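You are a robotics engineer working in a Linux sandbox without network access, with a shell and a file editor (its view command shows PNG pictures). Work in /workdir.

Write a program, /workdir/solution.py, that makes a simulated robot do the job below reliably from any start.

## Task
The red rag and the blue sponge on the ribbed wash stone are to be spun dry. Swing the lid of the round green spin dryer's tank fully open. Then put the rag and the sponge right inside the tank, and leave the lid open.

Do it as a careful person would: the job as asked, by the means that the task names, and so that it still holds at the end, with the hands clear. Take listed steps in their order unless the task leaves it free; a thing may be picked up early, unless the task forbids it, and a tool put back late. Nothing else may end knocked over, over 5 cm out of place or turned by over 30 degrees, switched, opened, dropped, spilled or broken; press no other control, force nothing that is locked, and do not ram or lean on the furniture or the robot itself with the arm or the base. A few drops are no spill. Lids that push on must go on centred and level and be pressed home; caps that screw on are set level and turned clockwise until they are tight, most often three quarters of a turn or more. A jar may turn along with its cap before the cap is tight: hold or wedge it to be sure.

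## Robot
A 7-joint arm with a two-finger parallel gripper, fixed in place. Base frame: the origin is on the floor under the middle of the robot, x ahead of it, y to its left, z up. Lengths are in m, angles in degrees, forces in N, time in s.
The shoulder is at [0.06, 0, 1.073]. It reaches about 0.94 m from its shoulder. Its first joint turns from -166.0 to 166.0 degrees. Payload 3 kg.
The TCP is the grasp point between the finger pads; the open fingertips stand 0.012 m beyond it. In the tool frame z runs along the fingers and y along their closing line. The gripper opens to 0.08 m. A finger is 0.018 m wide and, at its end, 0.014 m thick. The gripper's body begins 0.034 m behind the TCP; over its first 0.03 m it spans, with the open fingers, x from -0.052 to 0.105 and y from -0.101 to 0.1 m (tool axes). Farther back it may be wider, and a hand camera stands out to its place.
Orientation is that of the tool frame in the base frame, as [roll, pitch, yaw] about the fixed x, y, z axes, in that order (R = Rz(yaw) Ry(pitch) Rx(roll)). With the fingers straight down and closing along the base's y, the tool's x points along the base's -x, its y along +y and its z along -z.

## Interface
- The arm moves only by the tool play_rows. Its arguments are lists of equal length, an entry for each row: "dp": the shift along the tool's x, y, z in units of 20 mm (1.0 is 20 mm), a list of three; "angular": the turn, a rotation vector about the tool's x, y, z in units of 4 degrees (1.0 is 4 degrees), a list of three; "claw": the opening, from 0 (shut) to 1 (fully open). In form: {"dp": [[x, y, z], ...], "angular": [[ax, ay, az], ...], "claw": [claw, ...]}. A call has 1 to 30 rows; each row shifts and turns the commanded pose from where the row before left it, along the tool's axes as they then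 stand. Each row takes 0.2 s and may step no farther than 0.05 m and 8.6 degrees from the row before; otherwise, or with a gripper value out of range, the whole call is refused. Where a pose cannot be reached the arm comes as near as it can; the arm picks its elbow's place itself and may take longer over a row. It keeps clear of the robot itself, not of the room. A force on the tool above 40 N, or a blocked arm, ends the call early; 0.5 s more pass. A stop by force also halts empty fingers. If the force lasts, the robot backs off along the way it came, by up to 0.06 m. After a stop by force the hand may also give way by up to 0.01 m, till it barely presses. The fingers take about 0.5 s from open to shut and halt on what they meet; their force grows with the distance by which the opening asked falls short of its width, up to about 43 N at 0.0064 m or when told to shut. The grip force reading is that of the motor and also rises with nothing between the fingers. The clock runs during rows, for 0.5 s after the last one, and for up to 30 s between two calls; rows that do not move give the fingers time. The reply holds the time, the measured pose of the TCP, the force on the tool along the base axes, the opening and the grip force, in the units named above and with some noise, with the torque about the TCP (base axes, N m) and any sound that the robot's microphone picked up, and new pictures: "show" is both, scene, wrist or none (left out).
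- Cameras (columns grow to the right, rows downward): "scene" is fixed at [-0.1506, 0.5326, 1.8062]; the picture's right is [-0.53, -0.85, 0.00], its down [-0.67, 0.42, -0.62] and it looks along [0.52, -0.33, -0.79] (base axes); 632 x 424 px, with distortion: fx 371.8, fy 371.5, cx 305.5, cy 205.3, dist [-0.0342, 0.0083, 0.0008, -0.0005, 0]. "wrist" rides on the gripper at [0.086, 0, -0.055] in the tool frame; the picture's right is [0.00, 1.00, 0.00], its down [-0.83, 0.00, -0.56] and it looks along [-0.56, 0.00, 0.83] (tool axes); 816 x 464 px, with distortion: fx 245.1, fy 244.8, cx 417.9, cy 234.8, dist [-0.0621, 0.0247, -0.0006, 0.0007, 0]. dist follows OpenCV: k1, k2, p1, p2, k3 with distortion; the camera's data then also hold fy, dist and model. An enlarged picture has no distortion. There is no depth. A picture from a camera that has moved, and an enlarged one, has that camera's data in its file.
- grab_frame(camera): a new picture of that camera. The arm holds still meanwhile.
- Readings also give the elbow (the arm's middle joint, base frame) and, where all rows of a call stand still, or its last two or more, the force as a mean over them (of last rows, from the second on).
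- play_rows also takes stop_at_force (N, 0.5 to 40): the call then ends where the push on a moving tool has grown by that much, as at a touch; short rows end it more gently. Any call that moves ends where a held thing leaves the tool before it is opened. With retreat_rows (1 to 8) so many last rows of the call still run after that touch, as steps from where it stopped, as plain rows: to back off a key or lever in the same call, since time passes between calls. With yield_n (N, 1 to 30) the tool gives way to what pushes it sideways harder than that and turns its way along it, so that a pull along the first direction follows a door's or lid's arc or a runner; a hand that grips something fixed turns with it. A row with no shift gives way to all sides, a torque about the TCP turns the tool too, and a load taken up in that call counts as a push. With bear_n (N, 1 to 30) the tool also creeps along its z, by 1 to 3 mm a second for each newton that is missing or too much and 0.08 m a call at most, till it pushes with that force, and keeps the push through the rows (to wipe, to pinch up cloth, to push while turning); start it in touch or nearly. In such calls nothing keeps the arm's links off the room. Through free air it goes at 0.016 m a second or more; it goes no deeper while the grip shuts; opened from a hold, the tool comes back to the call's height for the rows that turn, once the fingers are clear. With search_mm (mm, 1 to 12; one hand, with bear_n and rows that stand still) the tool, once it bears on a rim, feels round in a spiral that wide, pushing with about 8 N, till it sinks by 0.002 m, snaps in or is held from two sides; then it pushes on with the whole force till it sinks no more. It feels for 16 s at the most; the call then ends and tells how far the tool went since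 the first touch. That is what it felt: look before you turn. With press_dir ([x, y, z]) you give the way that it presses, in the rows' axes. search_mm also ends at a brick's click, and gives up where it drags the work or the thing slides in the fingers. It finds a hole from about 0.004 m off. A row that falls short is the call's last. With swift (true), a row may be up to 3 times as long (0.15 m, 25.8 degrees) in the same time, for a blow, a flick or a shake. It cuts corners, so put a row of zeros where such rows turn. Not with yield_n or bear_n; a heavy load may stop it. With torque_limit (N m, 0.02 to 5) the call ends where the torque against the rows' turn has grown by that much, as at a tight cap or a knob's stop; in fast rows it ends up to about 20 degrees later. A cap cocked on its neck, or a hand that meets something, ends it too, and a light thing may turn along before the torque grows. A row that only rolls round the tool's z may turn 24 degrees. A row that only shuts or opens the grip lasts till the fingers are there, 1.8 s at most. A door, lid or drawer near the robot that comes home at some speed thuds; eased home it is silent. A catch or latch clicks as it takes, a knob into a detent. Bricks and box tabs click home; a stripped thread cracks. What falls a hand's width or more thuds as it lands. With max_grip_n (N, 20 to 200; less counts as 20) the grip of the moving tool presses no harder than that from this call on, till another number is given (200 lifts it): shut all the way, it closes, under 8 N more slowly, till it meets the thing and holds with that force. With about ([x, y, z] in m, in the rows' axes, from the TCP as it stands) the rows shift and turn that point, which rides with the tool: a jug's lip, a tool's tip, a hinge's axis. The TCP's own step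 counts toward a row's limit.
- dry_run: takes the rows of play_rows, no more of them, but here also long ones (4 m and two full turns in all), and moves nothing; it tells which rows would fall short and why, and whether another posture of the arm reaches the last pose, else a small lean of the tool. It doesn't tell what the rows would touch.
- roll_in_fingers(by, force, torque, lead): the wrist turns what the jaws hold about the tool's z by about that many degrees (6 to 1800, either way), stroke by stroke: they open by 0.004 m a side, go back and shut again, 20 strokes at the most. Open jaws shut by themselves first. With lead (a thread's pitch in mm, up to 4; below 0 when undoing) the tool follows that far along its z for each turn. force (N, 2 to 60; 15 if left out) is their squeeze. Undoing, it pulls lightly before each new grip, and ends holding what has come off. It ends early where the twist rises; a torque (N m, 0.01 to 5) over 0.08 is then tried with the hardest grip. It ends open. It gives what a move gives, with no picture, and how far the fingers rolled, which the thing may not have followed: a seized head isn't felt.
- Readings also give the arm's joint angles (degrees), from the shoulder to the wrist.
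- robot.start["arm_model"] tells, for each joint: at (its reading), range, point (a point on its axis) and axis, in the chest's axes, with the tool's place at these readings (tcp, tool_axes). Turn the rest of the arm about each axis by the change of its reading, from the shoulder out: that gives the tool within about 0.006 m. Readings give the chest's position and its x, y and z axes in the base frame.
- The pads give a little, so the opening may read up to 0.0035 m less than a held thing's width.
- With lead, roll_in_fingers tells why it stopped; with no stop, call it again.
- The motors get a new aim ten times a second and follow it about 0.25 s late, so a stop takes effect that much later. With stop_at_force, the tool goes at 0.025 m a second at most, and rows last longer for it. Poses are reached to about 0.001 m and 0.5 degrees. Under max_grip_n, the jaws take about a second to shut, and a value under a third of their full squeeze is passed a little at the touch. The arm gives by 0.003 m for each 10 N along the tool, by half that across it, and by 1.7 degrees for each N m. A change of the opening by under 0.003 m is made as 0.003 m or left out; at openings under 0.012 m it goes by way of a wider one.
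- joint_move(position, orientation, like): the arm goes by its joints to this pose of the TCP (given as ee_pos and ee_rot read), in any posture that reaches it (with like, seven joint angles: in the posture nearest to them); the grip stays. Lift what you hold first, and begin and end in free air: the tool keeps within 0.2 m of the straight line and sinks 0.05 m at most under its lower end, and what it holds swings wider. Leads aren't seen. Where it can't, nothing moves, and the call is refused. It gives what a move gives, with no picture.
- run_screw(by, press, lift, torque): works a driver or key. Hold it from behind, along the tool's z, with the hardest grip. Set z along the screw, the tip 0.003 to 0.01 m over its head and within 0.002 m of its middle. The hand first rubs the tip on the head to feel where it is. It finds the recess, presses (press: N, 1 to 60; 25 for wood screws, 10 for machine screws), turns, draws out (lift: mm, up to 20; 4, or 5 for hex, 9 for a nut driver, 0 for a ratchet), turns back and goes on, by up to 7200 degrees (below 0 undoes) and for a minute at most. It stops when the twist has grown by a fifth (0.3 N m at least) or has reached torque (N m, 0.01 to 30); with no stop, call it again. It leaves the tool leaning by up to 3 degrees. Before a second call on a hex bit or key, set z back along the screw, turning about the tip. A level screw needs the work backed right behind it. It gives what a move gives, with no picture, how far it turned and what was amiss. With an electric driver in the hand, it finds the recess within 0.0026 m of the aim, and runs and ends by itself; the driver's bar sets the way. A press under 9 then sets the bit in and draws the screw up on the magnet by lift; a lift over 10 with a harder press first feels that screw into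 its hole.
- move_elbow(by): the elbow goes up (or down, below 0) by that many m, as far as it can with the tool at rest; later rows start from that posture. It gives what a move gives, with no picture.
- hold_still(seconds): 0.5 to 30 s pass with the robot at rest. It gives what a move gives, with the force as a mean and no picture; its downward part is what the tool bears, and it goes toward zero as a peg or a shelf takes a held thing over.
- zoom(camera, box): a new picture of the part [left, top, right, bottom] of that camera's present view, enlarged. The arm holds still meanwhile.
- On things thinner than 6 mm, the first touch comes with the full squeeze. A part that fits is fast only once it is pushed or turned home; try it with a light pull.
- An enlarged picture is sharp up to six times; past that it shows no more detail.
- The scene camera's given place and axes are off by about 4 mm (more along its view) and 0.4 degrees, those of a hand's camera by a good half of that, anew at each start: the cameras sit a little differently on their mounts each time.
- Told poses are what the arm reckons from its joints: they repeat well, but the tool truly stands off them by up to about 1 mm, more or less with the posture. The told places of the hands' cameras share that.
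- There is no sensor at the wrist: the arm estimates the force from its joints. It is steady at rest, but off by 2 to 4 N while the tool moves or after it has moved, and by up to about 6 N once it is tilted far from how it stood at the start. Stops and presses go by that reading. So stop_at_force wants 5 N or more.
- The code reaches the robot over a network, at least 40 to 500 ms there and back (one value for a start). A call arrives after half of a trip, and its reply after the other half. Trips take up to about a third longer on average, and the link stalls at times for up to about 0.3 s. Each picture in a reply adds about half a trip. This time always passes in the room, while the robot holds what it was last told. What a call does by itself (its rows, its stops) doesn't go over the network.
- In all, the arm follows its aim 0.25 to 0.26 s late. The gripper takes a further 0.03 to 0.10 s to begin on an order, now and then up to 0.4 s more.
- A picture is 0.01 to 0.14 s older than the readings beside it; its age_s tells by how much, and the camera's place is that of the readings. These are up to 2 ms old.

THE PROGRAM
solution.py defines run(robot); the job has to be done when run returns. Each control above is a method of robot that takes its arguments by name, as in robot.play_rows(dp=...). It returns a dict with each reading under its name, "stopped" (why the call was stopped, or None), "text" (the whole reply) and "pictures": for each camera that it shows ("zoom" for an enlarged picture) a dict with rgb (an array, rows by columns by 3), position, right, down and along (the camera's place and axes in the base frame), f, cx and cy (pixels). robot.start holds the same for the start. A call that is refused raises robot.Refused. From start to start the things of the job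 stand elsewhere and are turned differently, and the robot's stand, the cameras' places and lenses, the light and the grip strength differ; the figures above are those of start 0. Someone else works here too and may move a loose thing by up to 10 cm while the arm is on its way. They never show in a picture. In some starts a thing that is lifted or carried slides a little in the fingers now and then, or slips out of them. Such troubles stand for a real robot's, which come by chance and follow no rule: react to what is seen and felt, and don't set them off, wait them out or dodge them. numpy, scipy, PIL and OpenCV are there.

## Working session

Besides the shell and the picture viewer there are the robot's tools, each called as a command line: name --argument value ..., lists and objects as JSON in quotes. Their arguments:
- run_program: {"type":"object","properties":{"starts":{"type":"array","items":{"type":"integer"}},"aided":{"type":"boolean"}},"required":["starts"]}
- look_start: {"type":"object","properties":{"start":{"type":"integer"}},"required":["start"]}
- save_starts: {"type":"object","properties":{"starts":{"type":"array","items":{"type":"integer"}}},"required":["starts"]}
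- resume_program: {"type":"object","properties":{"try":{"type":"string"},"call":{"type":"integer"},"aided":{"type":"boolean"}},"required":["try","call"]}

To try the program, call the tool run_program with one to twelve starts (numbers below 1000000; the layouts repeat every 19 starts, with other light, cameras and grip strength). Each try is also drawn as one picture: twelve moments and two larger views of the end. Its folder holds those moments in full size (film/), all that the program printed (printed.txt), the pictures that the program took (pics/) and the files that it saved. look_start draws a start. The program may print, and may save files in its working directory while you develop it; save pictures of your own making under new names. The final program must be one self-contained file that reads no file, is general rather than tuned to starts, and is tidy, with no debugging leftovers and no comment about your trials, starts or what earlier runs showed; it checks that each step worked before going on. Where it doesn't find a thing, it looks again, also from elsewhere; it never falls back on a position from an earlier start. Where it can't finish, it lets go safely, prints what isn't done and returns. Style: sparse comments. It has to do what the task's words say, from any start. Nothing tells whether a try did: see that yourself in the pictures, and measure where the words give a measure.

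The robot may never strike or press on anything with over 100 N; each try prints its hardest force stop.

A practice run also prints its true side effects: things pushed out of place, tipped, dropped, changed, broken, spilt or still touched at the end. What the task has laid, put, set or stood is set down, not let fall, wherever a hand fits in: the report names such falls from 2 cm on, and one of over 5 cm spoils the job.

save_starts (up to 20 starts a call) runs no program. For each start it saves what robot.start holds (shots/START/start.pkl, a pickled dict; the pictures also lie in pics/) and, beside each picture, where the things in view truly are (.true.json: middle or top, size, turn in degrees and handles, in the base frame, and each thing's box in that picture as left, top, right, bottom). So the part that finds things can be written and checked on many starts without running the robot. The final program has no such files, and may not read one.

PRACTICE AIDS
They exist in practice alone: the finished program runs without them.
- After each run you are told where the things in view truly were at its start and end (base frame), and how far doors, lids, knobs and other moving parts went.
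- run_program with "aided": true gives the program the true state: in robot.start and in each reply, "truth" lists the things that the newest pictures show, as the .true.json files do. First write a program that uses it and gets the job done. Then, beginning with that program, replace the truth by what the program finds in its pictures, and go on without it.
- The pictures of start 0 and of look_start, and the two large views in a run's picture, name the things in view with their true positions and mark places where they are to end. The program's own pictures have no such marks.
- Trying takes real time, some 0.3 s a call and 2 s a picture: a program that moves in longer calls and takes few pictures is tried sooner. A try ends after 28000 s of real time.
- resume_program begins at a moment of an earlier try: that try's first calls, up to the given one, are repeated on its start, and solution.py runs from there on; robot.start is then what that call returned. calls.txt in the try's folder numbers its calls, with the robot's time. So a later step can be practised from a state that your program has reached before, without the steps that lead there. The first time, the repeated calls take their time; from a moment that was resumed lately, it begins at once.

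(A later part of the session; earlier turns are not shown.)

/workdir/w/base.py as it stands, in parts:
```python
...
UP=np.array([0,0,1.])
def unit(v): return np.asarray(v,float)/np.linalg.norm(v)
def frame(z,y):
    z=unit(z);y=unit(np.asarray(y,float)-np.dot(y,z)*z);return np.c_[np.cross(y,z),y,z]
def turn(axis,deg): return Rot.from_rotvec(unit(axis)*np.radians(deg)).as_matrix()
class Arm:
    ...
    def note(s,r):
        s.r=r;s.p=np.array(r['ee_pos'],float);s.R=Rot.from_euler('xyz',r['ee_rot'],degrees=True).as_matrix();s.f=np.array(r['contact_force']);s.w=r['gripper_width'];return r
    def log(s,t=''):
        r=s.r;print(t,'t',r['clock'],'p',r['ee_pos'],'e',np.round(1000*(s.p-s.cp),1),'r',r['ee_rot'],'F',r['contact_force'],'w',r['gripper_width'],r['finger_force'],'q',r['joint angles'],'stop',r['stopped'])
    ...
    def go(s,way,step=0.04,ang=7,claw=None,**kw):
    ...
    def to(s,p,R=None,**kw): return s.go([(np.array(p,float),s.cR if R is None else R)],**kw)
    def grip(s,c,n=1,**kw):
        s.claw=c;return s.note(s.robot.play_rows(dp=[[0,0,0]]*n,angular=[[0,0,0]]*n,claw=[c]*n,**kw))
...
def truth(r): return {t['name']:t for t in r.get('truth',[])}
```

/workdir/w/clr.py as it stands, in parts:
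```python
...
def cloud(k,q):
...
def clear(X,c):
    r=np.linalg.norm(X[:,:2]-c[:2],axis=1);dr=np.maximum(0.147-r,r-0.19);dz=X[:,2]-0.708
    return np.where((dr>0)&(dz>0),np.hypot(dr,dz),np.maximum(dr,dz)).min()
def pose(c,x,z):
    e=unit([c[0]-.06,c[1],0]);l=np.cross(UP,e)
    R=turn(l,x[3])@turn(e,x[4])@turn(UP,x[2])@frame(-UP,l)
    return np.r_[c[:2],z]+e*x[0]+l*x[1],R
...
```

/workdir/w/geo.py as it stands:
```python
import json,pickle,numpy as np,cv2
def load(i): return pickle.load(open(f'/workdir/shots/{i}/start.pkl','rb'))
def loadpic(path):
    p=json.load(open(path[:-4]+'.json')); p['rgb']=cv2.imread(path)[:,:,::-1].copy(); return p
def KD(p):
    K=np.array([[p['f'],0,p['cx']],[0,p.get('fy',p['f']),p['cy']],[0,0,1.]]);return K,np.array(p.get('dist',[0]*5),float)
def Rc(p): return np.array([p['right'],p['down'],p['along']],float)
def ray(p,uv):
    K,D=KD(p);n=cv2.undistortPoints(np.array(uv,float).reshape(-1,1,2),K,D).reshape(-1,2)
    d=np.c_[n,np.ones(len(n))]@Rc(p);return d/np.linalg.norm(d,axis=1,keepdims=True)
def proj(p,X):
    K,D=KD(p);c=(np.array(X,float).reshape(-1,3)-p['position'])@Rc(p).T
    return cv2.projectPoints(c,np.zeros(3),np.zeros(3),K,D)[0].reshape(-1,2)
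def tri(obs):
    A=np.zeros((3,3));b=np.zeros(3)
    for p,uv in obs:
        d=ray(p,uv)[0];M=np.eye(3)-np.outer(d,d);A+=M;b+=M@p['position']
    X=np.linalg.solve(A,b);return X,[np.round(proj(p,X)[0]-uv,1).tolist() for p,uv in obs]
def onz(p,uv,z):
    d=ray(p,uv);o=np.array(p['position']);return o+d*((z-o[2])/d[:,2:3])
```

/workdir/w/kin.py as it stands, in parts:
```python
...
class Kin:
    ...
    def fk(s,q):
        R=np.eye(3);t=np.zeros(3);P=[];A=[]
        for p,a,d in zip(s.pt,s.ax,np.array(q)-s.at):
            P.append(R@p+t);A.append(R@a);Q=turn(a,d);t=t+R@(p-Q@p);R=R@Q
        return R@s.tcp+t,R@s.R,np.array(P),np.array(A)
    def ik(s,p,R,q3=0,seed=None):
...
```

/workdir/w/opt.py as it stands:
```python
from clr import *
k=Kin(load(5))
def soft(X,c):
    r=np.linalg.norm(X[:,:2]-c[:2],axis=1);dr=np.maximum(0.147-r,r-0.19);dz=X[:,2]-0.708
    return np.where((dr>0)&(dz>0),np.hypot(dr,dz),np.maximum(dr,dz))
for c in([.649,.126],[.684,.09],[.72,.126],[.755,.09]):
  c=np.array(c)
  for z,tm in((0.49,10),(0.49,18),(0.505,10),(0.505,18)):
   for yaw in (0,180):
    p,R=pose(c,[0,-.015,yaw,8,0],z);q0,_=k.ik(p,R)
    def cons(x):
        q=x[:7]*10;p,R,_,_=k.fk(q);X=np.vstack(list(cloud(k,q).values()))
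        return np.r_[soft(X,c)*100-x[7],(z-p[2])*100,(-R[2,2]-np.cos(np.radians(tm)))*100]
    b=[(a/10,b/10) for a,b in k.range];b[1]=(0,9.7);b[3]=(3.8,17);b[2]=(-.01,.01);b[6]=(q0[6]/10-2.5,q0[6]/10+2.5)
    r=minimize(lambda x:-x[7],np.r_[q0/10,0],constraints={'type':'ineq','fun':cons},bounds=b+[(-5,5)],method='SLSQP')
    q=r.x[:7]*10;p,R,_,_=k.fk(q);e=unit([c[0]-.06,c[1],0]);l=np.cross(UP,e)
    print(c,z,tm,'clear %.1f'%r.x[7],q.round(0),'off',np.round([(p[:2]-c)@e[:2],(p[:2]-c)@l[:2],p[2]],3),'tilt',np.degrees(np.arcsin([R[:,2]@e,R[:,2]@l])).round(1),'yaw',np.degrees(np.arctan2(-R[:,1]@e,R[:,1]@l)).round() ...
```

View /workdir/w/m.png

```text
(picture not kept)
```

```bash
cd /workdir; cat > w/e4.py <<'E'
from scipy.optimize import minimize
def run(robot):
    a=Arm(robot);k=Kin(robot.start);T=truth(robot.start);L=T['spin dryer lid']
    c=np.array(L['centre']);h=np.array(L['handles'][0]);pv=np.array(L['pivot']);u=unit((pv-c)*[1,1,0]);v=np.cross(UP,u)
    def now(): print('   lid',truth(a.r).get('spin dryer lid',{}).get('now'))
    def elbow(): a.note(robot.move_elbow(by=0.3));a.log('elbow')
    R=frame(-UP,u)
    a.to(h+[0,0,0.12],R);a.log('above');elbow()
    a.to(h+[0,0,0.0],R,claw=0.5,step=0.02);a.log('at')
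    a.grip(0);a.log('grip')
    def arc(d,x=h): return pv+turn(v,d)@(x-pv)
    a.go([(arc(d),R) for d in np.linspace(0,55,20)[1:]],yield_n=5,show='wrist');a.log(f'arc');now()
    a.grip(0.4);a.log('open')
    a.to(a.p+[0,0,0.05],R);a.log('up')
    hd=unit(u+unit((pv-[0.06,0,0])*[1,1,0]))
    al=np.radians(47);z=hd*np.cos(al)-UP*np.sin(al)
    Rp=frame(z,np.cross(UP,hd))
    tip=pv-u*0.335-UP*0.005
    a.go([(a.p-hd*0.12,frame(-UP,np.cross(UP,hd))),(arc(47,tip)-z*0.07-hd*0.02,Rp)],claw=0,show='both');a.log('pre');now();elbow()
    a.to(arc(47,tip)-z*0.012,Rp);a.log('under')
    a.go([(arc(d,tip)-z*0.012,Rp) for d in np.linspace(47,84,14)[1:]],show='wrist');a.log(f'push');now()
    a.go([(arc(d,tip)-z*0.012,Rp) for d in np.linspace(84,100,6)[1:]],stop_at_force=9,show='wrist');a.log('home');now()
    a.to(a.p-hd*0.1,claw=1);a.log('off')
    def plan(z,tm=13):
        p,R=pose(c,[0,-.015,0,8,0],z);q0,_=k.ik(p,R)
        def cons(x):
            q=x[:7]*10;p,R,_,_=k.fk(q);X=np.vstack(list(cloud(k,q).values()))
            return np.r_[soft(X,c)*100-x[7],(z-p[2])*100+x[8],(-R[2,2]-np.cos(np.radians(tm)))*100]
        b=[(a/10,b/10) for a,b in k.range];b[1]=(0,9.7);b[3]=(3.8,17);b[2]=(-.01,.01);b[6]=(q0[6]/10-2.5,q0[6]/10+2.5)
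        r=minimize(lambda x:-x[7]+1.5*x[8],np.r_[q0/10,0,0],constraints={'type':'ineq','fun':cons},bounds=b+[(1.5,5),(0,20)],method='SLSQP')
        print('plan',r.x.round(2));return k.fk(r.x[:7]*10)[:2]
    def cl(): print('   ',{n:round(float(clear(X,c)),3) for n,X in cloud(k,a.r['joint angles']).items()})
    def place(z,opening,name):
        p,R=plan(z)
        a.to(np.r_[p[:2],a.p[2]],R,step=0.03);a.log('over');elbow()
        a.to(np.r_[p[:2],0.75],R,step=0.03,show='wrist');a.log('in');cl();elbow()
        a.to(p+UP*0.08,R,step=0.02);a.log('in');cl()
        a.to(p,R,stop_at_force=6,show='both');a.log('down');cl();print(truth(a.r).get(name))
        a.grip(opening,n=4,show='wrist');a.log('let go');print(truth(a.r).get(name))
        a.to(a.p+UP*0.1,R,step=0.015,show='wrist');a.log('up');cl()
        a.to(np.r_[p[:2],1.0],R,show='wrist');a.log('out');print(truth(a.r).get(name))
    s=np.array(T['sponge']['centre']);g=np.array(T['red rag']['centre'])
    R=frame(-UP,v)
    a.go([(c+UP*0.35+v*0.3-u*0.05,R),(g+[0,0,0.15],R)],claw=0.8,show='wrist');elbow();
    a.to(g+[0,0,0.025],R,claw=0.8);a.log('near')
    a.to(g+[0,0,0.0],R,stop_at_force=5);a.log('touch')
    a.note(robot.play_rows(dp=[[0,0,0]]*4,angular=[[0,0,0]]*4,claw=[0.8]*2+[0]*2,bear_n=6));a.claw=0;a.cp,a.cR=a.p,a.R;a.log('pinch')
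    a.to(np.r_[a.p[:2],1.08],R,step=0.025);a.log('lift')
    place(0.49,0.7,'red rag')
    R=turn(v,12)@frame(-UP,u)
    a.go([(c+UP*0.3+v*0.3-u*0.05,R),(s+[0,0,0.15],R)],claw=1,show='wrist');elbow();
    a.to(s+[0,0,0.04],R);a.log('near')
    a.to(s+[0,0,0.01],R,stop_at_force=6,show='both');a.log('at')
    for w in(0.055,0.05,0.045,0.04):
        a.grip(w/0.08);a.log('squeeze')
    a.to(np.r_[a.p[:2],0.97],R,step=0.025,show='both');a.log('lift');print(truth(a.r).get('sponge'))
    place(0.49,1,'sponge')
E
(cat w/base.py; sed -n '2,3p;5,$p' w/kin.py; sed -n '3,19p' w/clr.py; sed -n '3,5p' w/opt.py; cat w/e4.py) > solution.py; python3 -c "import solution"; sed -n '3,19p' w/clr.py | tail -4
```

```text
def pose(c,x,z):
    e=unit([c[0]-.06,c[1],0]);l=np.cross(UP,e)
    R=turn(l,x[3])@turn(e,x[4])@turn(UP,x[2])@frame(-UP,l)
    return np.r_[c[:2],z]+e*x[0]+l*x[1],R
```

run_program --starts '[11]' --aided true

```text
start 11: the program ran to its end; ended at 110 s after 46 calls; force stops 0; side effects: none; picture: runs/005_start11/film.png
truly, at the start (base frame, m): spin dryer lid middle [0.755, 0.09, 0.713], turned to -0.0 degrees (shut 0.0, open 92.0); sponge middle [0.283, 0.353, 0.825]; red rag middle [0.339, 0.554, 0.81], its own corners [[0.352, 0.38, 0.809], [0.509, 0.559, 0.811], [0.329, 0.72, 0.81], [0.172, 0.54, 0.812]], 100% lying open
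truly, at the end (base frame, m): spin dryer lid middle [0.889, 0.224, 0.894], turned to 92.0 degrees (shut 0.0, open 92.0); sponge middle [0.74, 0.101, 0.498]; spin dryer drum top [0.757, 0.092, 0.462], turned -45.0 degrees; red rag middle [0.734, 0.108, 0.471], its own corners [[0.686, 0.124, 0.467], [0.766, 0.087, 0.461], [0.789, 0.104, 0.461], [0.634, 0.147, 0.462]], 27% lying open; spin dryer dial middle [0.59, -0.046, 0.63], turned to -0.0 degrees (shut 0.0, open 90.0)
truly, parts that move: spin dryer lid turns from 0 (shut) to 92 (open) degrees: -0 at the start, -0 to 92 on the way, 92 at the end; spin dryer dial turns from 0 (shut) to 90 (open) degrees: -0 at the start, -0 to -0 on the way, -0 at the end; water heater gas valve turns from 0 (shut) to 90 (open) degrees: -0 at the start, -0 to -0 on the way, -0 at the end
 stop None
{'name': 'sponge', 'centre': [0.28, 0.352, 0.959], 'corners': [[0.272, 0.405, 0.949], [0.228, 0.36, 0.955], [0.288, 0.299, 0.96], [0.333, 0.342, 0.96]], 'top_z': 0.979}
plan [ 0.66  9.7  -0.01  3.99  1.13  5.05  1.15  1.5   2.29]
over t 91.7 p [0.7411, 0.1006, 0.9678] e [ 0.1  1.8 -0.8] r [174.4, -9.6, 167.9] F [1.8, -0.2, 1.7] w 0.0396 6.2 q [8.7, 34.9, -3.2, 82.4, 10.7, 70.5, 14.3] stop None
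elbow t 92.8 p [0.7411, 0.1003, 0.9672] e [ 0.1  1.5 -1.4] r [174.5, -9.5, 167.8] F [1.7, -0.5, 1.4] w 0.0396 6.2 q [8.8, 34.8, -3.2, 82.6, 10.7, 70.3, 14.4] stop None
in t 95.1 p [0.7414, 0.0986, 0.75] e [ 0.4 -0.2  0. ] r [174.5, -9.5, 167.8] F [0.9, 0.1, 1.5] w 0.0396 6.7 q [9.0, 54.5, -3.0, 82.5, 13.9, 51.1, 10.3] stop None
    {'hub': 0.213, 'fore': 0.243, 'col': 0.163, 'hand': 0.073}
elbow t 96.3 p [0.741, 0.0988, 0.7498] e [ 0.  -0.  -0.2] r [174.5, -9.5, 167.8] F [1.0, 0.1, 0.9] w 0.0396 6.1 q [9.0, 54.4, -3.0, 82.6, 13.9, 51.0, 10.3] stop None
in t 98.7 p [0.7401, 0.0979, 0.5917] e [-0.9 -0.9 -1.2] r [174.5, -9.5, 167.8] F [2.1, -0.3, 0.7] w 0.0396 6.7 q [7.8, 77.5, -1.5, 64.8, 13.8, 45.8, 9.7] stop None
    {'hub': 0.065, 'fore': 0.092, 'col': 0.092, 'hand': 0.014}
down t 102.6 p [0.7398, 0.0971, 0.5118] e [-1.2 -1.7 -1.1] r [174.5, -9.5, 167.8] F [1.0, -0.3, 1.3] w 0.0396 7.1 q [7.2, 97.2, -1.4, 39.7, 12.5, 51.0, 11.3] stop None
    {'hub': 0.014, 'fore': 0.019, 'col': 0.08, 'hand': 0.014}
{'name': 'sponge', 'centre': [0.738, 0.097, 0.502], 'corners': [[0.704, 0.139, 0.509], [0.691, 0.074, 0.511], [0.772, 0.056, 0.497], [0.787, 0.121, 0.495]], 'top_z': 0.533}
let go t 104.7 p [0.7399, 0.0972, 0.5119] e [-1.1 -1.6 -1. ] r [174.5, -9.5, 167.8] F [1.0, -0.4, 1.5] w 0.0796 0.1 q [7.2, 97.1, -1.4, 39.8, 12.6, 50.9, 11.3] stop None
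{'name': 'sponge', 'centre': [0.74, 0.101, 0.498], 'corners': [[0.703, 0.143, 0.493], [0.688, 0.084, 0.499], [0.776, 0.06, 0.502], [0.791, 0.12, 0.492]], 'top_z': 0.521}
up t 107.0 p [0.7386, 0.0968, 0.6106] e [-1.3 -0.4 -1.3] r [174.5, -9.5, 167.8] F [1.8, -0.6, 0.9] w 0.0796 0.0 q [7.6, 73.8, -1.3, 68.8, 13.5, 45.3, 9.7] stop None
    {'hub': 0.081, 'fore': 0.11, 'col': 0.094, 'hand': 0.013}
out t 109.8 p [0.7413, 0.1006, 0.999] e [ 0.3  1.8 -1. ] r [174.6, -9.4, 167.8] F [1.5, 1.7, -0.1] w 0.0796 0.1 q [9.7, 33.3, -4.5, 80.4, 11.0, 74.1, 14.7] stop None
{'name': 'sponge', 'centre': [0.74, 0.101, 0.498], 'corners': [[0.703, 0.143, 0.493], [0.688, 0.084, 0.499], [0.776, 0.06, 0.502], [0.791, 0.12, 0.492]], 'top_z': 0.521}
```

```bash
cd /workdir; head -48 runs/005_start11/printed.txt | cut -c1-230 | sed "s/stop None//"; ls runs/005_start11/pics | grep png | tr '\n' ' '
```

```text
above t 4.1 p [0.6584, -0.0073, 0.8763] e [ 0.4 -0.3 -0.7] r [179.8, -0.4, 135.1] F [1.3, 1.2, 1.5] w 0.08 0.1 q [21.5, 26.0, -22.8, 116.3, 15.7, 40.7, 33.7] 
elbow t 5.1 p [0.6578, -0.0067, 0.8765] e [-0.2  0.3 -0.5] r [179.8, -0.2, 135.1] F [1.1, 1.4, 1.1] w 0.08 0.1 q [21.6, 25.8, -22.9, 116.5, 15.6, 40.5, 33.8] 
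at t 7.1 p [0.6582, -0.0062, 0.7569] e [ 0.2  0.8 -0.1] r [179.8, -0.2, 135.1] F [1.0, 0.4, 0.8] w 0.04 0.1 q [16.5, 40.4, -16.2, 113.4, 22.4, 29.2, 29.2] 
grip t 8.2 p [0.657, -0.0073, 0.7565] e [-1.  -0.3 -0.5] r [179.8, -0.3, 135.0] F [-1.7, -1.3, 1.9] w 0.0137 41.5 q [16.4, 40.4, -16.1, 113.6, 22.4, 29.2, 29.1] 
arc t 12.8 p [0.7756, 0.1113, 1.002] e [0. 0. 0.] r [-175.5, -0.5, 134.3] F [-1.1, -3.2, 0.9] w 0.0139 41.8 q [23.4, 40.4, -20.7, 71.1, 11.3, 74.7, 49.2] 
   lid 53.9
open t 14.3 p [0.7757, 0.1113, 1.0021] e [0.1 0.  0.1] r [-175.5, -0.5, 134.3] F [1.5, 0.7, 1.8] w 0.0319 0.1 q [23.4, 40.3, -20.7, 71.1, 11.3, 74.7, 49.2] 
up t 15.4 p [0.7772, 0.1135, 1.0521] e [1.5 2.2 0. ] r [179.4, 0.4, 134.8] F [1.6, 0.3, 1.2] w 0.0319 0.1 q [23.3, 35.2, -20.4, 72.9, 12.2, 73.2, 48.2] 
pre t 19.8 p [0.6623, 0.0241, 1.0038] e [ 1.1  3.  -1. ] r [-179.9, 43.8, -150.3] F [1.3, 1.8, -1.1] w 0.0 32.6 q [7.0, 6.2, -2.7, 129.5, 79.6, 17.7, -97.8] 
   lid 53.9
elbow t 21.1 p [0.6623, 0.0243, 1.0036] e [ 1.1  3.2 -1.2] r [-180.0, 43.6, -150.4] F [1.0, 1.7, -1.3] w 0.0 32.8 q [7.1, 6.2, -2.8, 129.5, 79.0, 17.8, -97.2] 
under t 22.3 p [0.7149, 0.0539, 0.9611] e [ 2.1  3.1 -1.3] r [179.9, 43.6, -150.4] F [2.3, 2.6, -0.1] w 0.0 32.8 q [8.1, 18.6, -0.8, 118.3, 83.9, 15.6, -100.0] 
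push t 25.6 p [0.8499, 0.1884, 1.0546] e [1.3 1.8 1.2] r [-179.7, 43.6, -150.1] F [-1.5, 0.0, -2.5] w 0.0 31.7 q [24.9, 34.5, -13.6, 86.5, 47.0, 22.8, -51.2] 
   lid 86.9
home t 28.2 p [0.8715, 0.2106, 1.0572] e [0. 0. 0.] r [-179.8, 43.7, -150.1] F [-3.5, -1.1, -1.4] w 0.0 32.2 q [25.7, 39.6, -14.6, 78.5, 44.1, 25.2, -46.2] stop stopped in row 3: the force on the tool changed by as much as was ask
   lid 92.0
off t 29.7 p [0.7854, 0.1625, 1.0583] e [0.6 1.8 1.1] r [-179.8, 44.0, -150.4] F [1.3, 1.2, -1.2] w 0.0798 0.2 q [23.0, 22.2, -9.4, 104.2, 51.8, 16.6, -59.3] 
elbow t 35.1 p [0.3409, 0.5553, 0.9603] e [1.9 1.3 0.3] r [179.9, 0.1, -135.1] F [1.0, 0.6, 0.7] w 0.0638 0.0 q [64.2, 19.5, -1.1, 109.3, 0.5, 51.1, 17.9] 
near t 36.6 p [0.3409, 0.5559, 0.8352] e [1.9 1.9 0.2] r [179.9, 0.1, -135.1] F [1.3, 0.2, 2.5] w 0.0638 0.1 q [64.9, 31.8, -1.8, 111.1, 1.7, 37.1, 17.1] 
touch t 38.3 p [0.3408, 0.5561, 0.8217] e [0. 0. 0.] r [179.9, 0.1, -135.1] F [-0.4, 0.5, 2.6] w 0.0638 0.1 q [64.8, 33.4, -1.6, 110.8, 1.6, 35.7, 17.3] stop stopped in row 1: the force on the tool changed by as much as was asked;
pinch t 44.7 p [0.3411, 0.5555, 0.8218] e [0. 0. 0.] r [179.9, 0.3, -135.1] F [-0.9, -1.2, 5.8] w 0.007 10.9 q [64.7, 33.3, -1.6, 111.0, 1.4, 35.4, 17.3] 
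lift t 47.6 p [0.3419, 0.5561, 1.0778] e [ 0.8  0.6 -2.2] r [-180.0, -0.3, -135.1] F [1.3, 0.2, 0.5] w 0.0069 10.2 q [63.1, 13.0, 0.0, 100.4, 0.1, 66.9, 18.2] 
plan [ 0.66  9.7  -0.01  3.99  1.13  5.05  1.15  1.5   2.29]
over t 52.8 p [0.7412, 0.1, 1.0776] e [ 0.2  1.2 -0.2] r [174.3, -9.2, 167.8] F [1.8, -1.2, -0.2] w 0.0068 9.2 q [23.3, 32.9, -24.6, 72.3, 20.8, 85.5, 10.8] 
elbow t 54.3 p [0.7415, 0.0999, 1.0778] e [0.5 1.1 0. ] r [174.3, -9.1, 167.9] F [0.5, 0.4, 0.5] w 0.0068 9.2 q [10.1, 31.0, -5.8, 72.6, 11.1, 83.7, 15.6] 
in t 57.3 p [0.7413, 0.0981, 0.75] e [ 0.3 -0.7  0. ] r [174.3, -9.0, 167.9] F [2.2, 0.0, 1.2] w 0.0068 8.7 q [9.0, 54.2, -3.0, 83.0, 14.0, 50.3, 10.0] 
    {'hub': 0.213, 'fore': 0.243, 'col': 0.164, 'hand': 0.074}
elbow t 58.5 p [0.7408, 0.0979, 0.7493] e [-0.2 -0.9 -0.7] r [174.3, -9.1, 167.9] F [1.9, 0.2, 1.0] w 0.0068 9.3 q [9.0, 54.2, -3.0, 83.1, 14.0, 50.3, 10.0] 
in t 60.8 p [0.741, 0.0969, 0.5923] e [ 0.  -1.9 -0.6] r [174.3, -9.1, 167.9] F [1.5, 0.9, 1.5] w 0.0068 9.2 q [7.8, 77.3, -1.5, 65.2, 14.0, 45.1, 9.4] 
    {'hub': 0.064, 'fore': 0.092, 'col': 0.092, 'hand': 0.014}
down t 64.8 p [0.7411, 0.0965, 0.512] e [ 0.1 -2.3 -0.9] r [174.4, -9.1, 167.9] F [1.2, 0.8, 1.1] w 0.0068 9.4 q [7.1, 97.2, -1.4, 39.8, 12.7, 50.5, 11.1] 
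    {'hub': 0.014, 'fore': 0.019, 'col': 0.078, 'hand': 0.015}
{'name': 'red rag', 'centre': [0.733, 0.109, 0.476], 'corners': [[0.634, 0.145, 0.462], [0.719, 0.044, 0.461], [0.806, 0.072, 0.47], [0.818, 0.128, 0.464]], 'top_z': 0.517, 'own_corners': [[0.687, 0.123, 0.468], [0.766, 0.087, 0.4
let go t 66.8 p [0.7413, 0.0966, 0.5123] e [ 0.3 -2.2 -0.6] r [174.3, -9.1, 167.9] F [1.2, 1.1, 1.1] w 0.0566 0.0 q [7.1, 97.1, -1.4, 39.9, 12.7, 50.4, 11.1] 
{'name': 'red rag', 'centre': [0.733, 0.107, 0.477], 'corners': [[0.634, 0.146, 0.462], [0.663, 0.096, 0.466], [0.806, 0.072, 0.469], [0.818, 0.128, 0.464]], 'top_z': 0.522, 'own_corners': [[0.687, 0.124, 0.468], [0.766, 0.087, 0.
up t 69.1 p [0.7412, 0.0958, 0.6114] e [-0.1 -0.8 -0.9] r [174.3, -9.0, 167.8] F [0.8, 0.3, 0.1] w 0.0566 0.1 q [7.5, 73.9, -1.3, 68.6, 13.6, 45.0, 9.4] 
    {'hub': 0.081, 'fore': 0.111, 'col': 0.093, 'hand': 0.015}
out t 72.2 p [0.7415, 0.0997, 0.9995] e [ 0.5  0.9 -0.5] r [174.4, -9.2, 167.8] F [2.2, 0.3, 0.5] w 0.0566 0.1 q [8.4, 33.0, -3.0, 80.7, 10.2, 73.6, 14.9] 
{'name': 'red rag', 'centre': [0.733, 0.107, 0.477], 'corners': [[0.634, 0.146, 0.462], [0.663, 0.096, 0.466], [0.806, 0.072, 0.469], [0.818, 0.128, 0.464]], 'top_z': 0.522, 'own_corners': [[0.687, 0.124, 0.468], [0.766, 0.087, 0.
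elbow t 77.2 p [0.2833, 0.3529, 0.9731] e [ 0.3 -0.1 -1.9] r [-167.7, 0.2, 135.1] F [1.1, 0.4, 1.2] w 0.08 0.0 q [42.6, -8.0, 14.1, 141.0, 4.9, 59.0, 98.3] 
near t 78.6 p [0.2829, 0.3532, 0.8628] e [-0.1  0.2 -2.2] r [-167.6, 0.2, 135.0] F [1.1, 0.3, 2.3] w 0.08 0.1 q [42.0, 6.3, 14.8, 144.7, 1.1, 41.4, 101.0] 
at t 80.5 p [0.2831, 0.353, 0.833] e [ 0.1  0.  -2. ] r [-167.6, 0.2, 135.1] F [0.1, 0.0, 0.8] w 0.08 0.0 q [42.2, 11.1, 14.3, 144.6, -0.7, 36.8, 102.1] 
squeeze t 82.0 p [0.283, 0.3529, 0.8333] e [ 0.  -0.1 -1.7] r [-167.7, 0.2, 135.1] F [0.0, -0.3, 1.0] w 0.0556 3.0 q [42.2, 11.0, 14.3, 144.7, -0.7, 36.8, 102.1] 
squeeze t 83.0 p [0.283, 0.3529, 0.8334] e [ 0.  -0.1 -1.6] r [-167.6, 0.2, 135.1] F [0.1, 0.1, 1.3] w 0.0488 4.9 q [42.2, 11.0, 14.3, 144.6, -0.7, 36.9, 102.1] stop stopped in row 1: the held thing left the tool; the commanded po
squeeze t 84.1 p [0.283, 0.3528, 0.8335] e [ 0.  -0.2 -1.5] r [-167.6, 0.2, 135.1] F [0.0, -0.1, 1.3] w 0.0451 5.3 q [42.2, 11.0, 14.3, 144.6, -0.7, 36.9, 102.1] stop stopped in row 1: the held thing left the tool; the commanded p
squeeze t 85.1 p [0.283, 0.3528, 0.8339] e [ 0.  -0.2 -1.1] r [-167.6, 0.2, 135.1] F [0.0, -0.2, 1.5] w 0.0396 5.9 q [42.2, 10.9, 14.3, 144.6, -0.7, 37.0, 102.1] stop stopped in row 1: the held thing left the tool; the commanded p
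lift t 87.0 p [0.2827, 0.3538, 0.9686] e [-0.3  1.  -1.4] r [-167.6, 0.1, 135.1] F [1.2, 0.4, 1.1] w 0.0396 5.6 q [41.4, -7.5, 15.5, 141.2, 5.1, 58.4, 98.3] 
{'name': 'sponge', 'centre': [0.28, 0.352, 0.959], 'corners': [[0.272, 0.405, 0.949], [0.228, 0.36, 0.955], [0.288, 0.299, 0.96], [0.333, 0.342, 0.96]], 'top_z': 0.979}
000_scene.png 000_wrist.png 006_wrist.png 010_scene.png 010_wrist.png 013_wrist.png 015_wrist.png 017_wrist.png 028_wrist.png 032_scene.png 032_wrist.png 033_wrist.png 034_wrist.png 035_wrist.png 037_wrist.png 041_scene.png 041_wrist.png 046_scene.png 046_wrist.png 050_wrist.png 054_scene.png 054_wrist.png 055_wrist.png 056_wrist.png 057_wrist.png 
```

View /workdir/runs/005_start11/film.png

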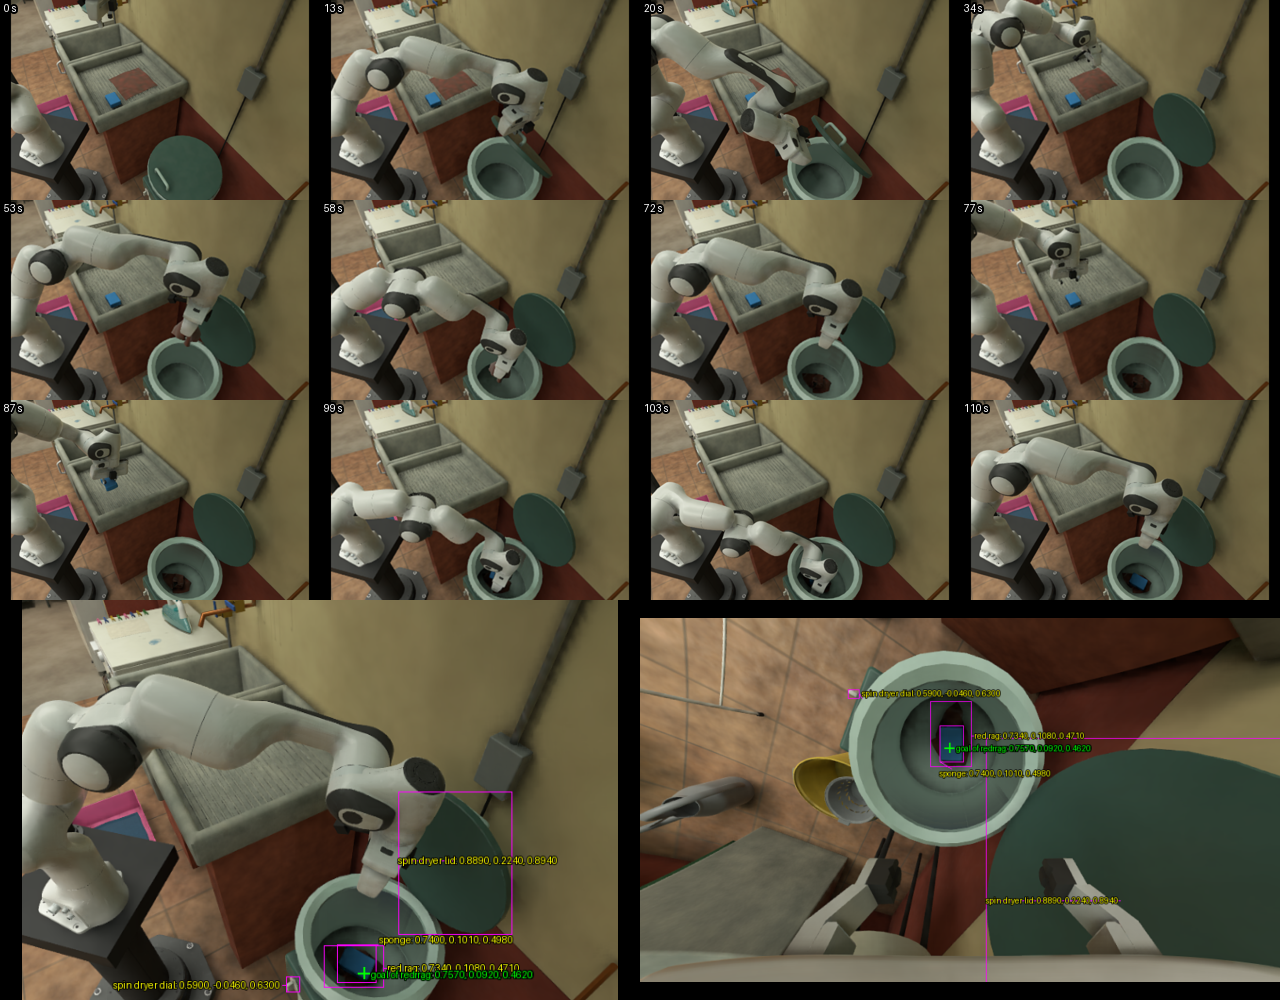

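save_starts --starts '[19,20,21,22,23,24,25,26,27,28,29,30,31,32,33,34,35,36,37,38]'

```text
shots/19: start.pkl, pics/000_scene.true.json, pics/000_wrist.true.json
shots/20: start.pkl, pics/000_scene.true.json, pics/000_wrist.true.json
shots/21: start.pkl, pics/000_scene.true.json, pics/000_wrist.true.json
shots/22: start.pkl, pics/000_scene.true.json, pics/000_wrist.true.json
shots/23: start.pkl, pics/000_scene.true.json, pics/000_wrist.true.json
shots/24: start.pkl, pics/000_scene.true.json, pics/000_wrist.true.json
shots/25: start.pkl, pics/000_scene.true.json, pics/000_wrist.true.json
shots/26: start.pkl, pics/000_scene.true.json, pics/000_wrist.true.json
shots/27: start.pkl, pics/000_scene.true.json, pics/000_wrist.true.json
shots/28: start.pkl, pics/000_scene.true.json, pics/000_wrist.true.json
shots/29: start.pkl, pics/000_scene.true.json, pics/000_wrist.true.json
shots/30: start.pkl, pics/000_scene.true.json, pics/000_wrist.true.json
shots/31: start.pkl, pics/000_scene.true.json, pics/000_wrist.true.json
shots/32: start.pkl, pics/000_scene.true.json, pics/000_wrist.true.json
shots/33: start.pkl, pics/000_scene.true.json, pics/000_wrist.true.json
shots/34: start.pkl, pics/000_scene.true.json, pics/000_wrist.true.json
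shots/35: start.pkl, pics/000_scene.true.json, pics/000_wrist.true.json
shots/36: start.pkl, pics/000_scene.true.json, pics/000_wrist.true.json
shots/37: start.pkl, pics/000_scene.true.json, pics/000_wrist.true.json
shots/38: start.pkl, pics/000_scene.true.json, pics/000_wrist.true.json
```

```bash
cd /workdir/w; cat > col.py <<'E'
from geo import *
import sys
def tr(i):
    T={}
    for c in('scene','wrist'):
        for t in json.load(open(f'/workdir/shots/{i}/pics/000_{c}.true.json'))['things']: T[t['name']]=t
    return T
if __name__=='__main__':
  u=np.array([.7071,.7071,0]);v=np.array([-.7071,.7071,0]);rng=np.random.default_rng(0)
  out={}
  for i in range(39):
    d=load(i);T=tr(i);c=np.array(T['spin dryer lid']['centre'])*[1,1,0]
    def box(u0,u1,v0,v1,z): return c+rng.uniform(u0,u1,(300,1))*u+rng.uniform(v0,v1,(300,1))*v+[0,0,z]
    S=dict(lid=box(-.06,.12,-.11,.11,.72),handle=box(-.139,-.135,-.03,.03,.757),rag=box(-.06,.13,.53,.71,.81),sponge=box(-.168,-.128,.49,.55,.84),stone=box(-.2,.2,.77,.85,.81),wall=box(.31,.311,.3,.6,1.0))
    for cam in('scene','wrist'):
        p=d['pictures'][cam];im=cv2.GaussianBlur(p['rgb'].astype(np.float32),(0,0),1.0);L=np.log(im+4)
        for n,X in S.items():
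            q=np.round(proj(p,X)).astype(int);ok=(q[:,0]>=0)&(q[:,1]>=0)&(q[:,0]<im.shape[1])&(q[:,1]<(im.shape[0] if cam=='scene' else 290))
            if ok.sum()<100: continue
            l=L[q[ok,1],q[ok,0]];f=np.c_[l[:,1]-l[:,0],l[:,2]-l[:,1],im[q[ok,1],q[ok,0],1]]
            out.setdefault((cam,n),[]).append(np.percentile(f,[5,50,95],axis=0))
  for k,a in sorted(out.items()):
    a=np.array(a);print(k,len(a),' | '.join('%s p5min %.2f med %.2f..%.2f p95max %.2f'%(n,a[:,0,j].min(),a[:,1,j].min(),a[:,1,j].max(),a[:,2,j].max()) for j,n in enumerate(('G/R','B/G','G'))))
  print({tuple(np.round(tr(i)['spin dryer lid']['centre'],2).tolist()+np.round(np.array(tr(i)['sponge']['centre'])-tr(i)['spin dryer lid']['centre'],2).tolist()) for i in range(39)})
E
python3 col.py
```

```text
('scene', 'handle') 39 G/R p5min 0.05 med 0.06..0.33 p95max 0.40 | B/G p5min -0.23 med -0.21..-0.04 p95max -0.03 | G p5min 46.52 med 56.20..187.15 p95max 194.37
('scene', 'lid') 39 G/R p5min 0.13 med 0.17..0.41 p95max 0.44 | B/G p5min -0.28 med -0.23..-0.11 p95max -0.09 | G p5min 44.84 med 50.07..101.97 p95max 114.25
('scene', 'rag') 39 G/R p5min -0.57 med -0.50..-0.18 p95max -0.12 | B/G p5min -0.33 med -0.32..-0.07 p95max -0.06 | G p5min 53.50 med 56.21..105.18 p95max 113.41
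('scene', 'sponge') 39 G/R p5min 0.26 med 0.62..0.80 p95max 0.84 | B/G p5min 0.11 med 0.24..0.38 p95max 0.38 | G p5min 84.26 med 85.82..160.76 p95max 165.34
('scene', 'stone') 25 G/R p5min -0.05 med -0.05..0.11 p95max 0.12 | B/G p5min -0.20 med -0.19..-0.01 p95max 0.00 | G p5min 88.71 med 94.88..178.00 p95max 215.17
('scene', 'wall') 39 G/R p5min -0.16 med -0.16..-0.00 p95max 0.00 | B/G p5min -0.48 med -0.47..-0.30 p95max -0.29 | G p5min 78.33 med 82.08..154.08 p95max 158.36
('wrist', 'handle') 39 G/R p5min 0.02 med 0.04..0.23 p95max 0.27 | B/G p5min -0.25 med -0.22..-0.01 p95max -0.00 | G p5min 75.90 med 90.22..178.97 p95max 191.43
('wrist', 'lid') 39 G/R p5min 0.20 med 0.23..0.42 p95max 0.45 | B/G p5min -0.31 med -0.27..-0.08 p95max -0.06 | G p5min 40.04 med 45.59..94.67 p95max 101.38
('wrist', 'rag') 36 G/R p5min -0.58 med -0.51..-0.27 p95max -0.19 | B/G p5min -0.33 med -0.32..-0.09 p95max -0.08 | G p5min 41.61 med 44.84..100.10 p95max 111.87
('wrist', 'sponge') 21 G/R p5min 0.61 med 0.65..0.76 p95max 0.79 | B/G p5min 0.25 med 0.25..0.37 p95max 0.38 | G p5min 86.33 med 88.28..178.29 p95max 186.46
('wrist', 'stone') 13 G/R p5min -0.03 med -0.03..0.08 p95max 0.08 | B/G p5min -0.18 med -0.18..-0.04 p95max -0.04 | G p5min 81.24 med 90.20..201.59 p95max 224.95
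('wrist', 'wall') 37 G/R p5min -0.20 med -0.19..0.02 p95max 0.02 | B/G p5min -0.51 med -0.50..-0.26 p95max -0.25 | G p5min 69.78 med 73.17..145.34 p95max 148.96
{(0.72, 0.06, 0.71, -0.47, 0.26, 0.11), (0.65, 0.13, 0.71, -0.47, 0.26, 0.11), (0.68, 0.09, 0.71, -0.47, 0.26, 0.11), (0.72, 0.13, 0.71, -0.47, 0.26, 0.11), (0.76, 0.09, 0.71, -0.47, 0.26, 0.11)}
```

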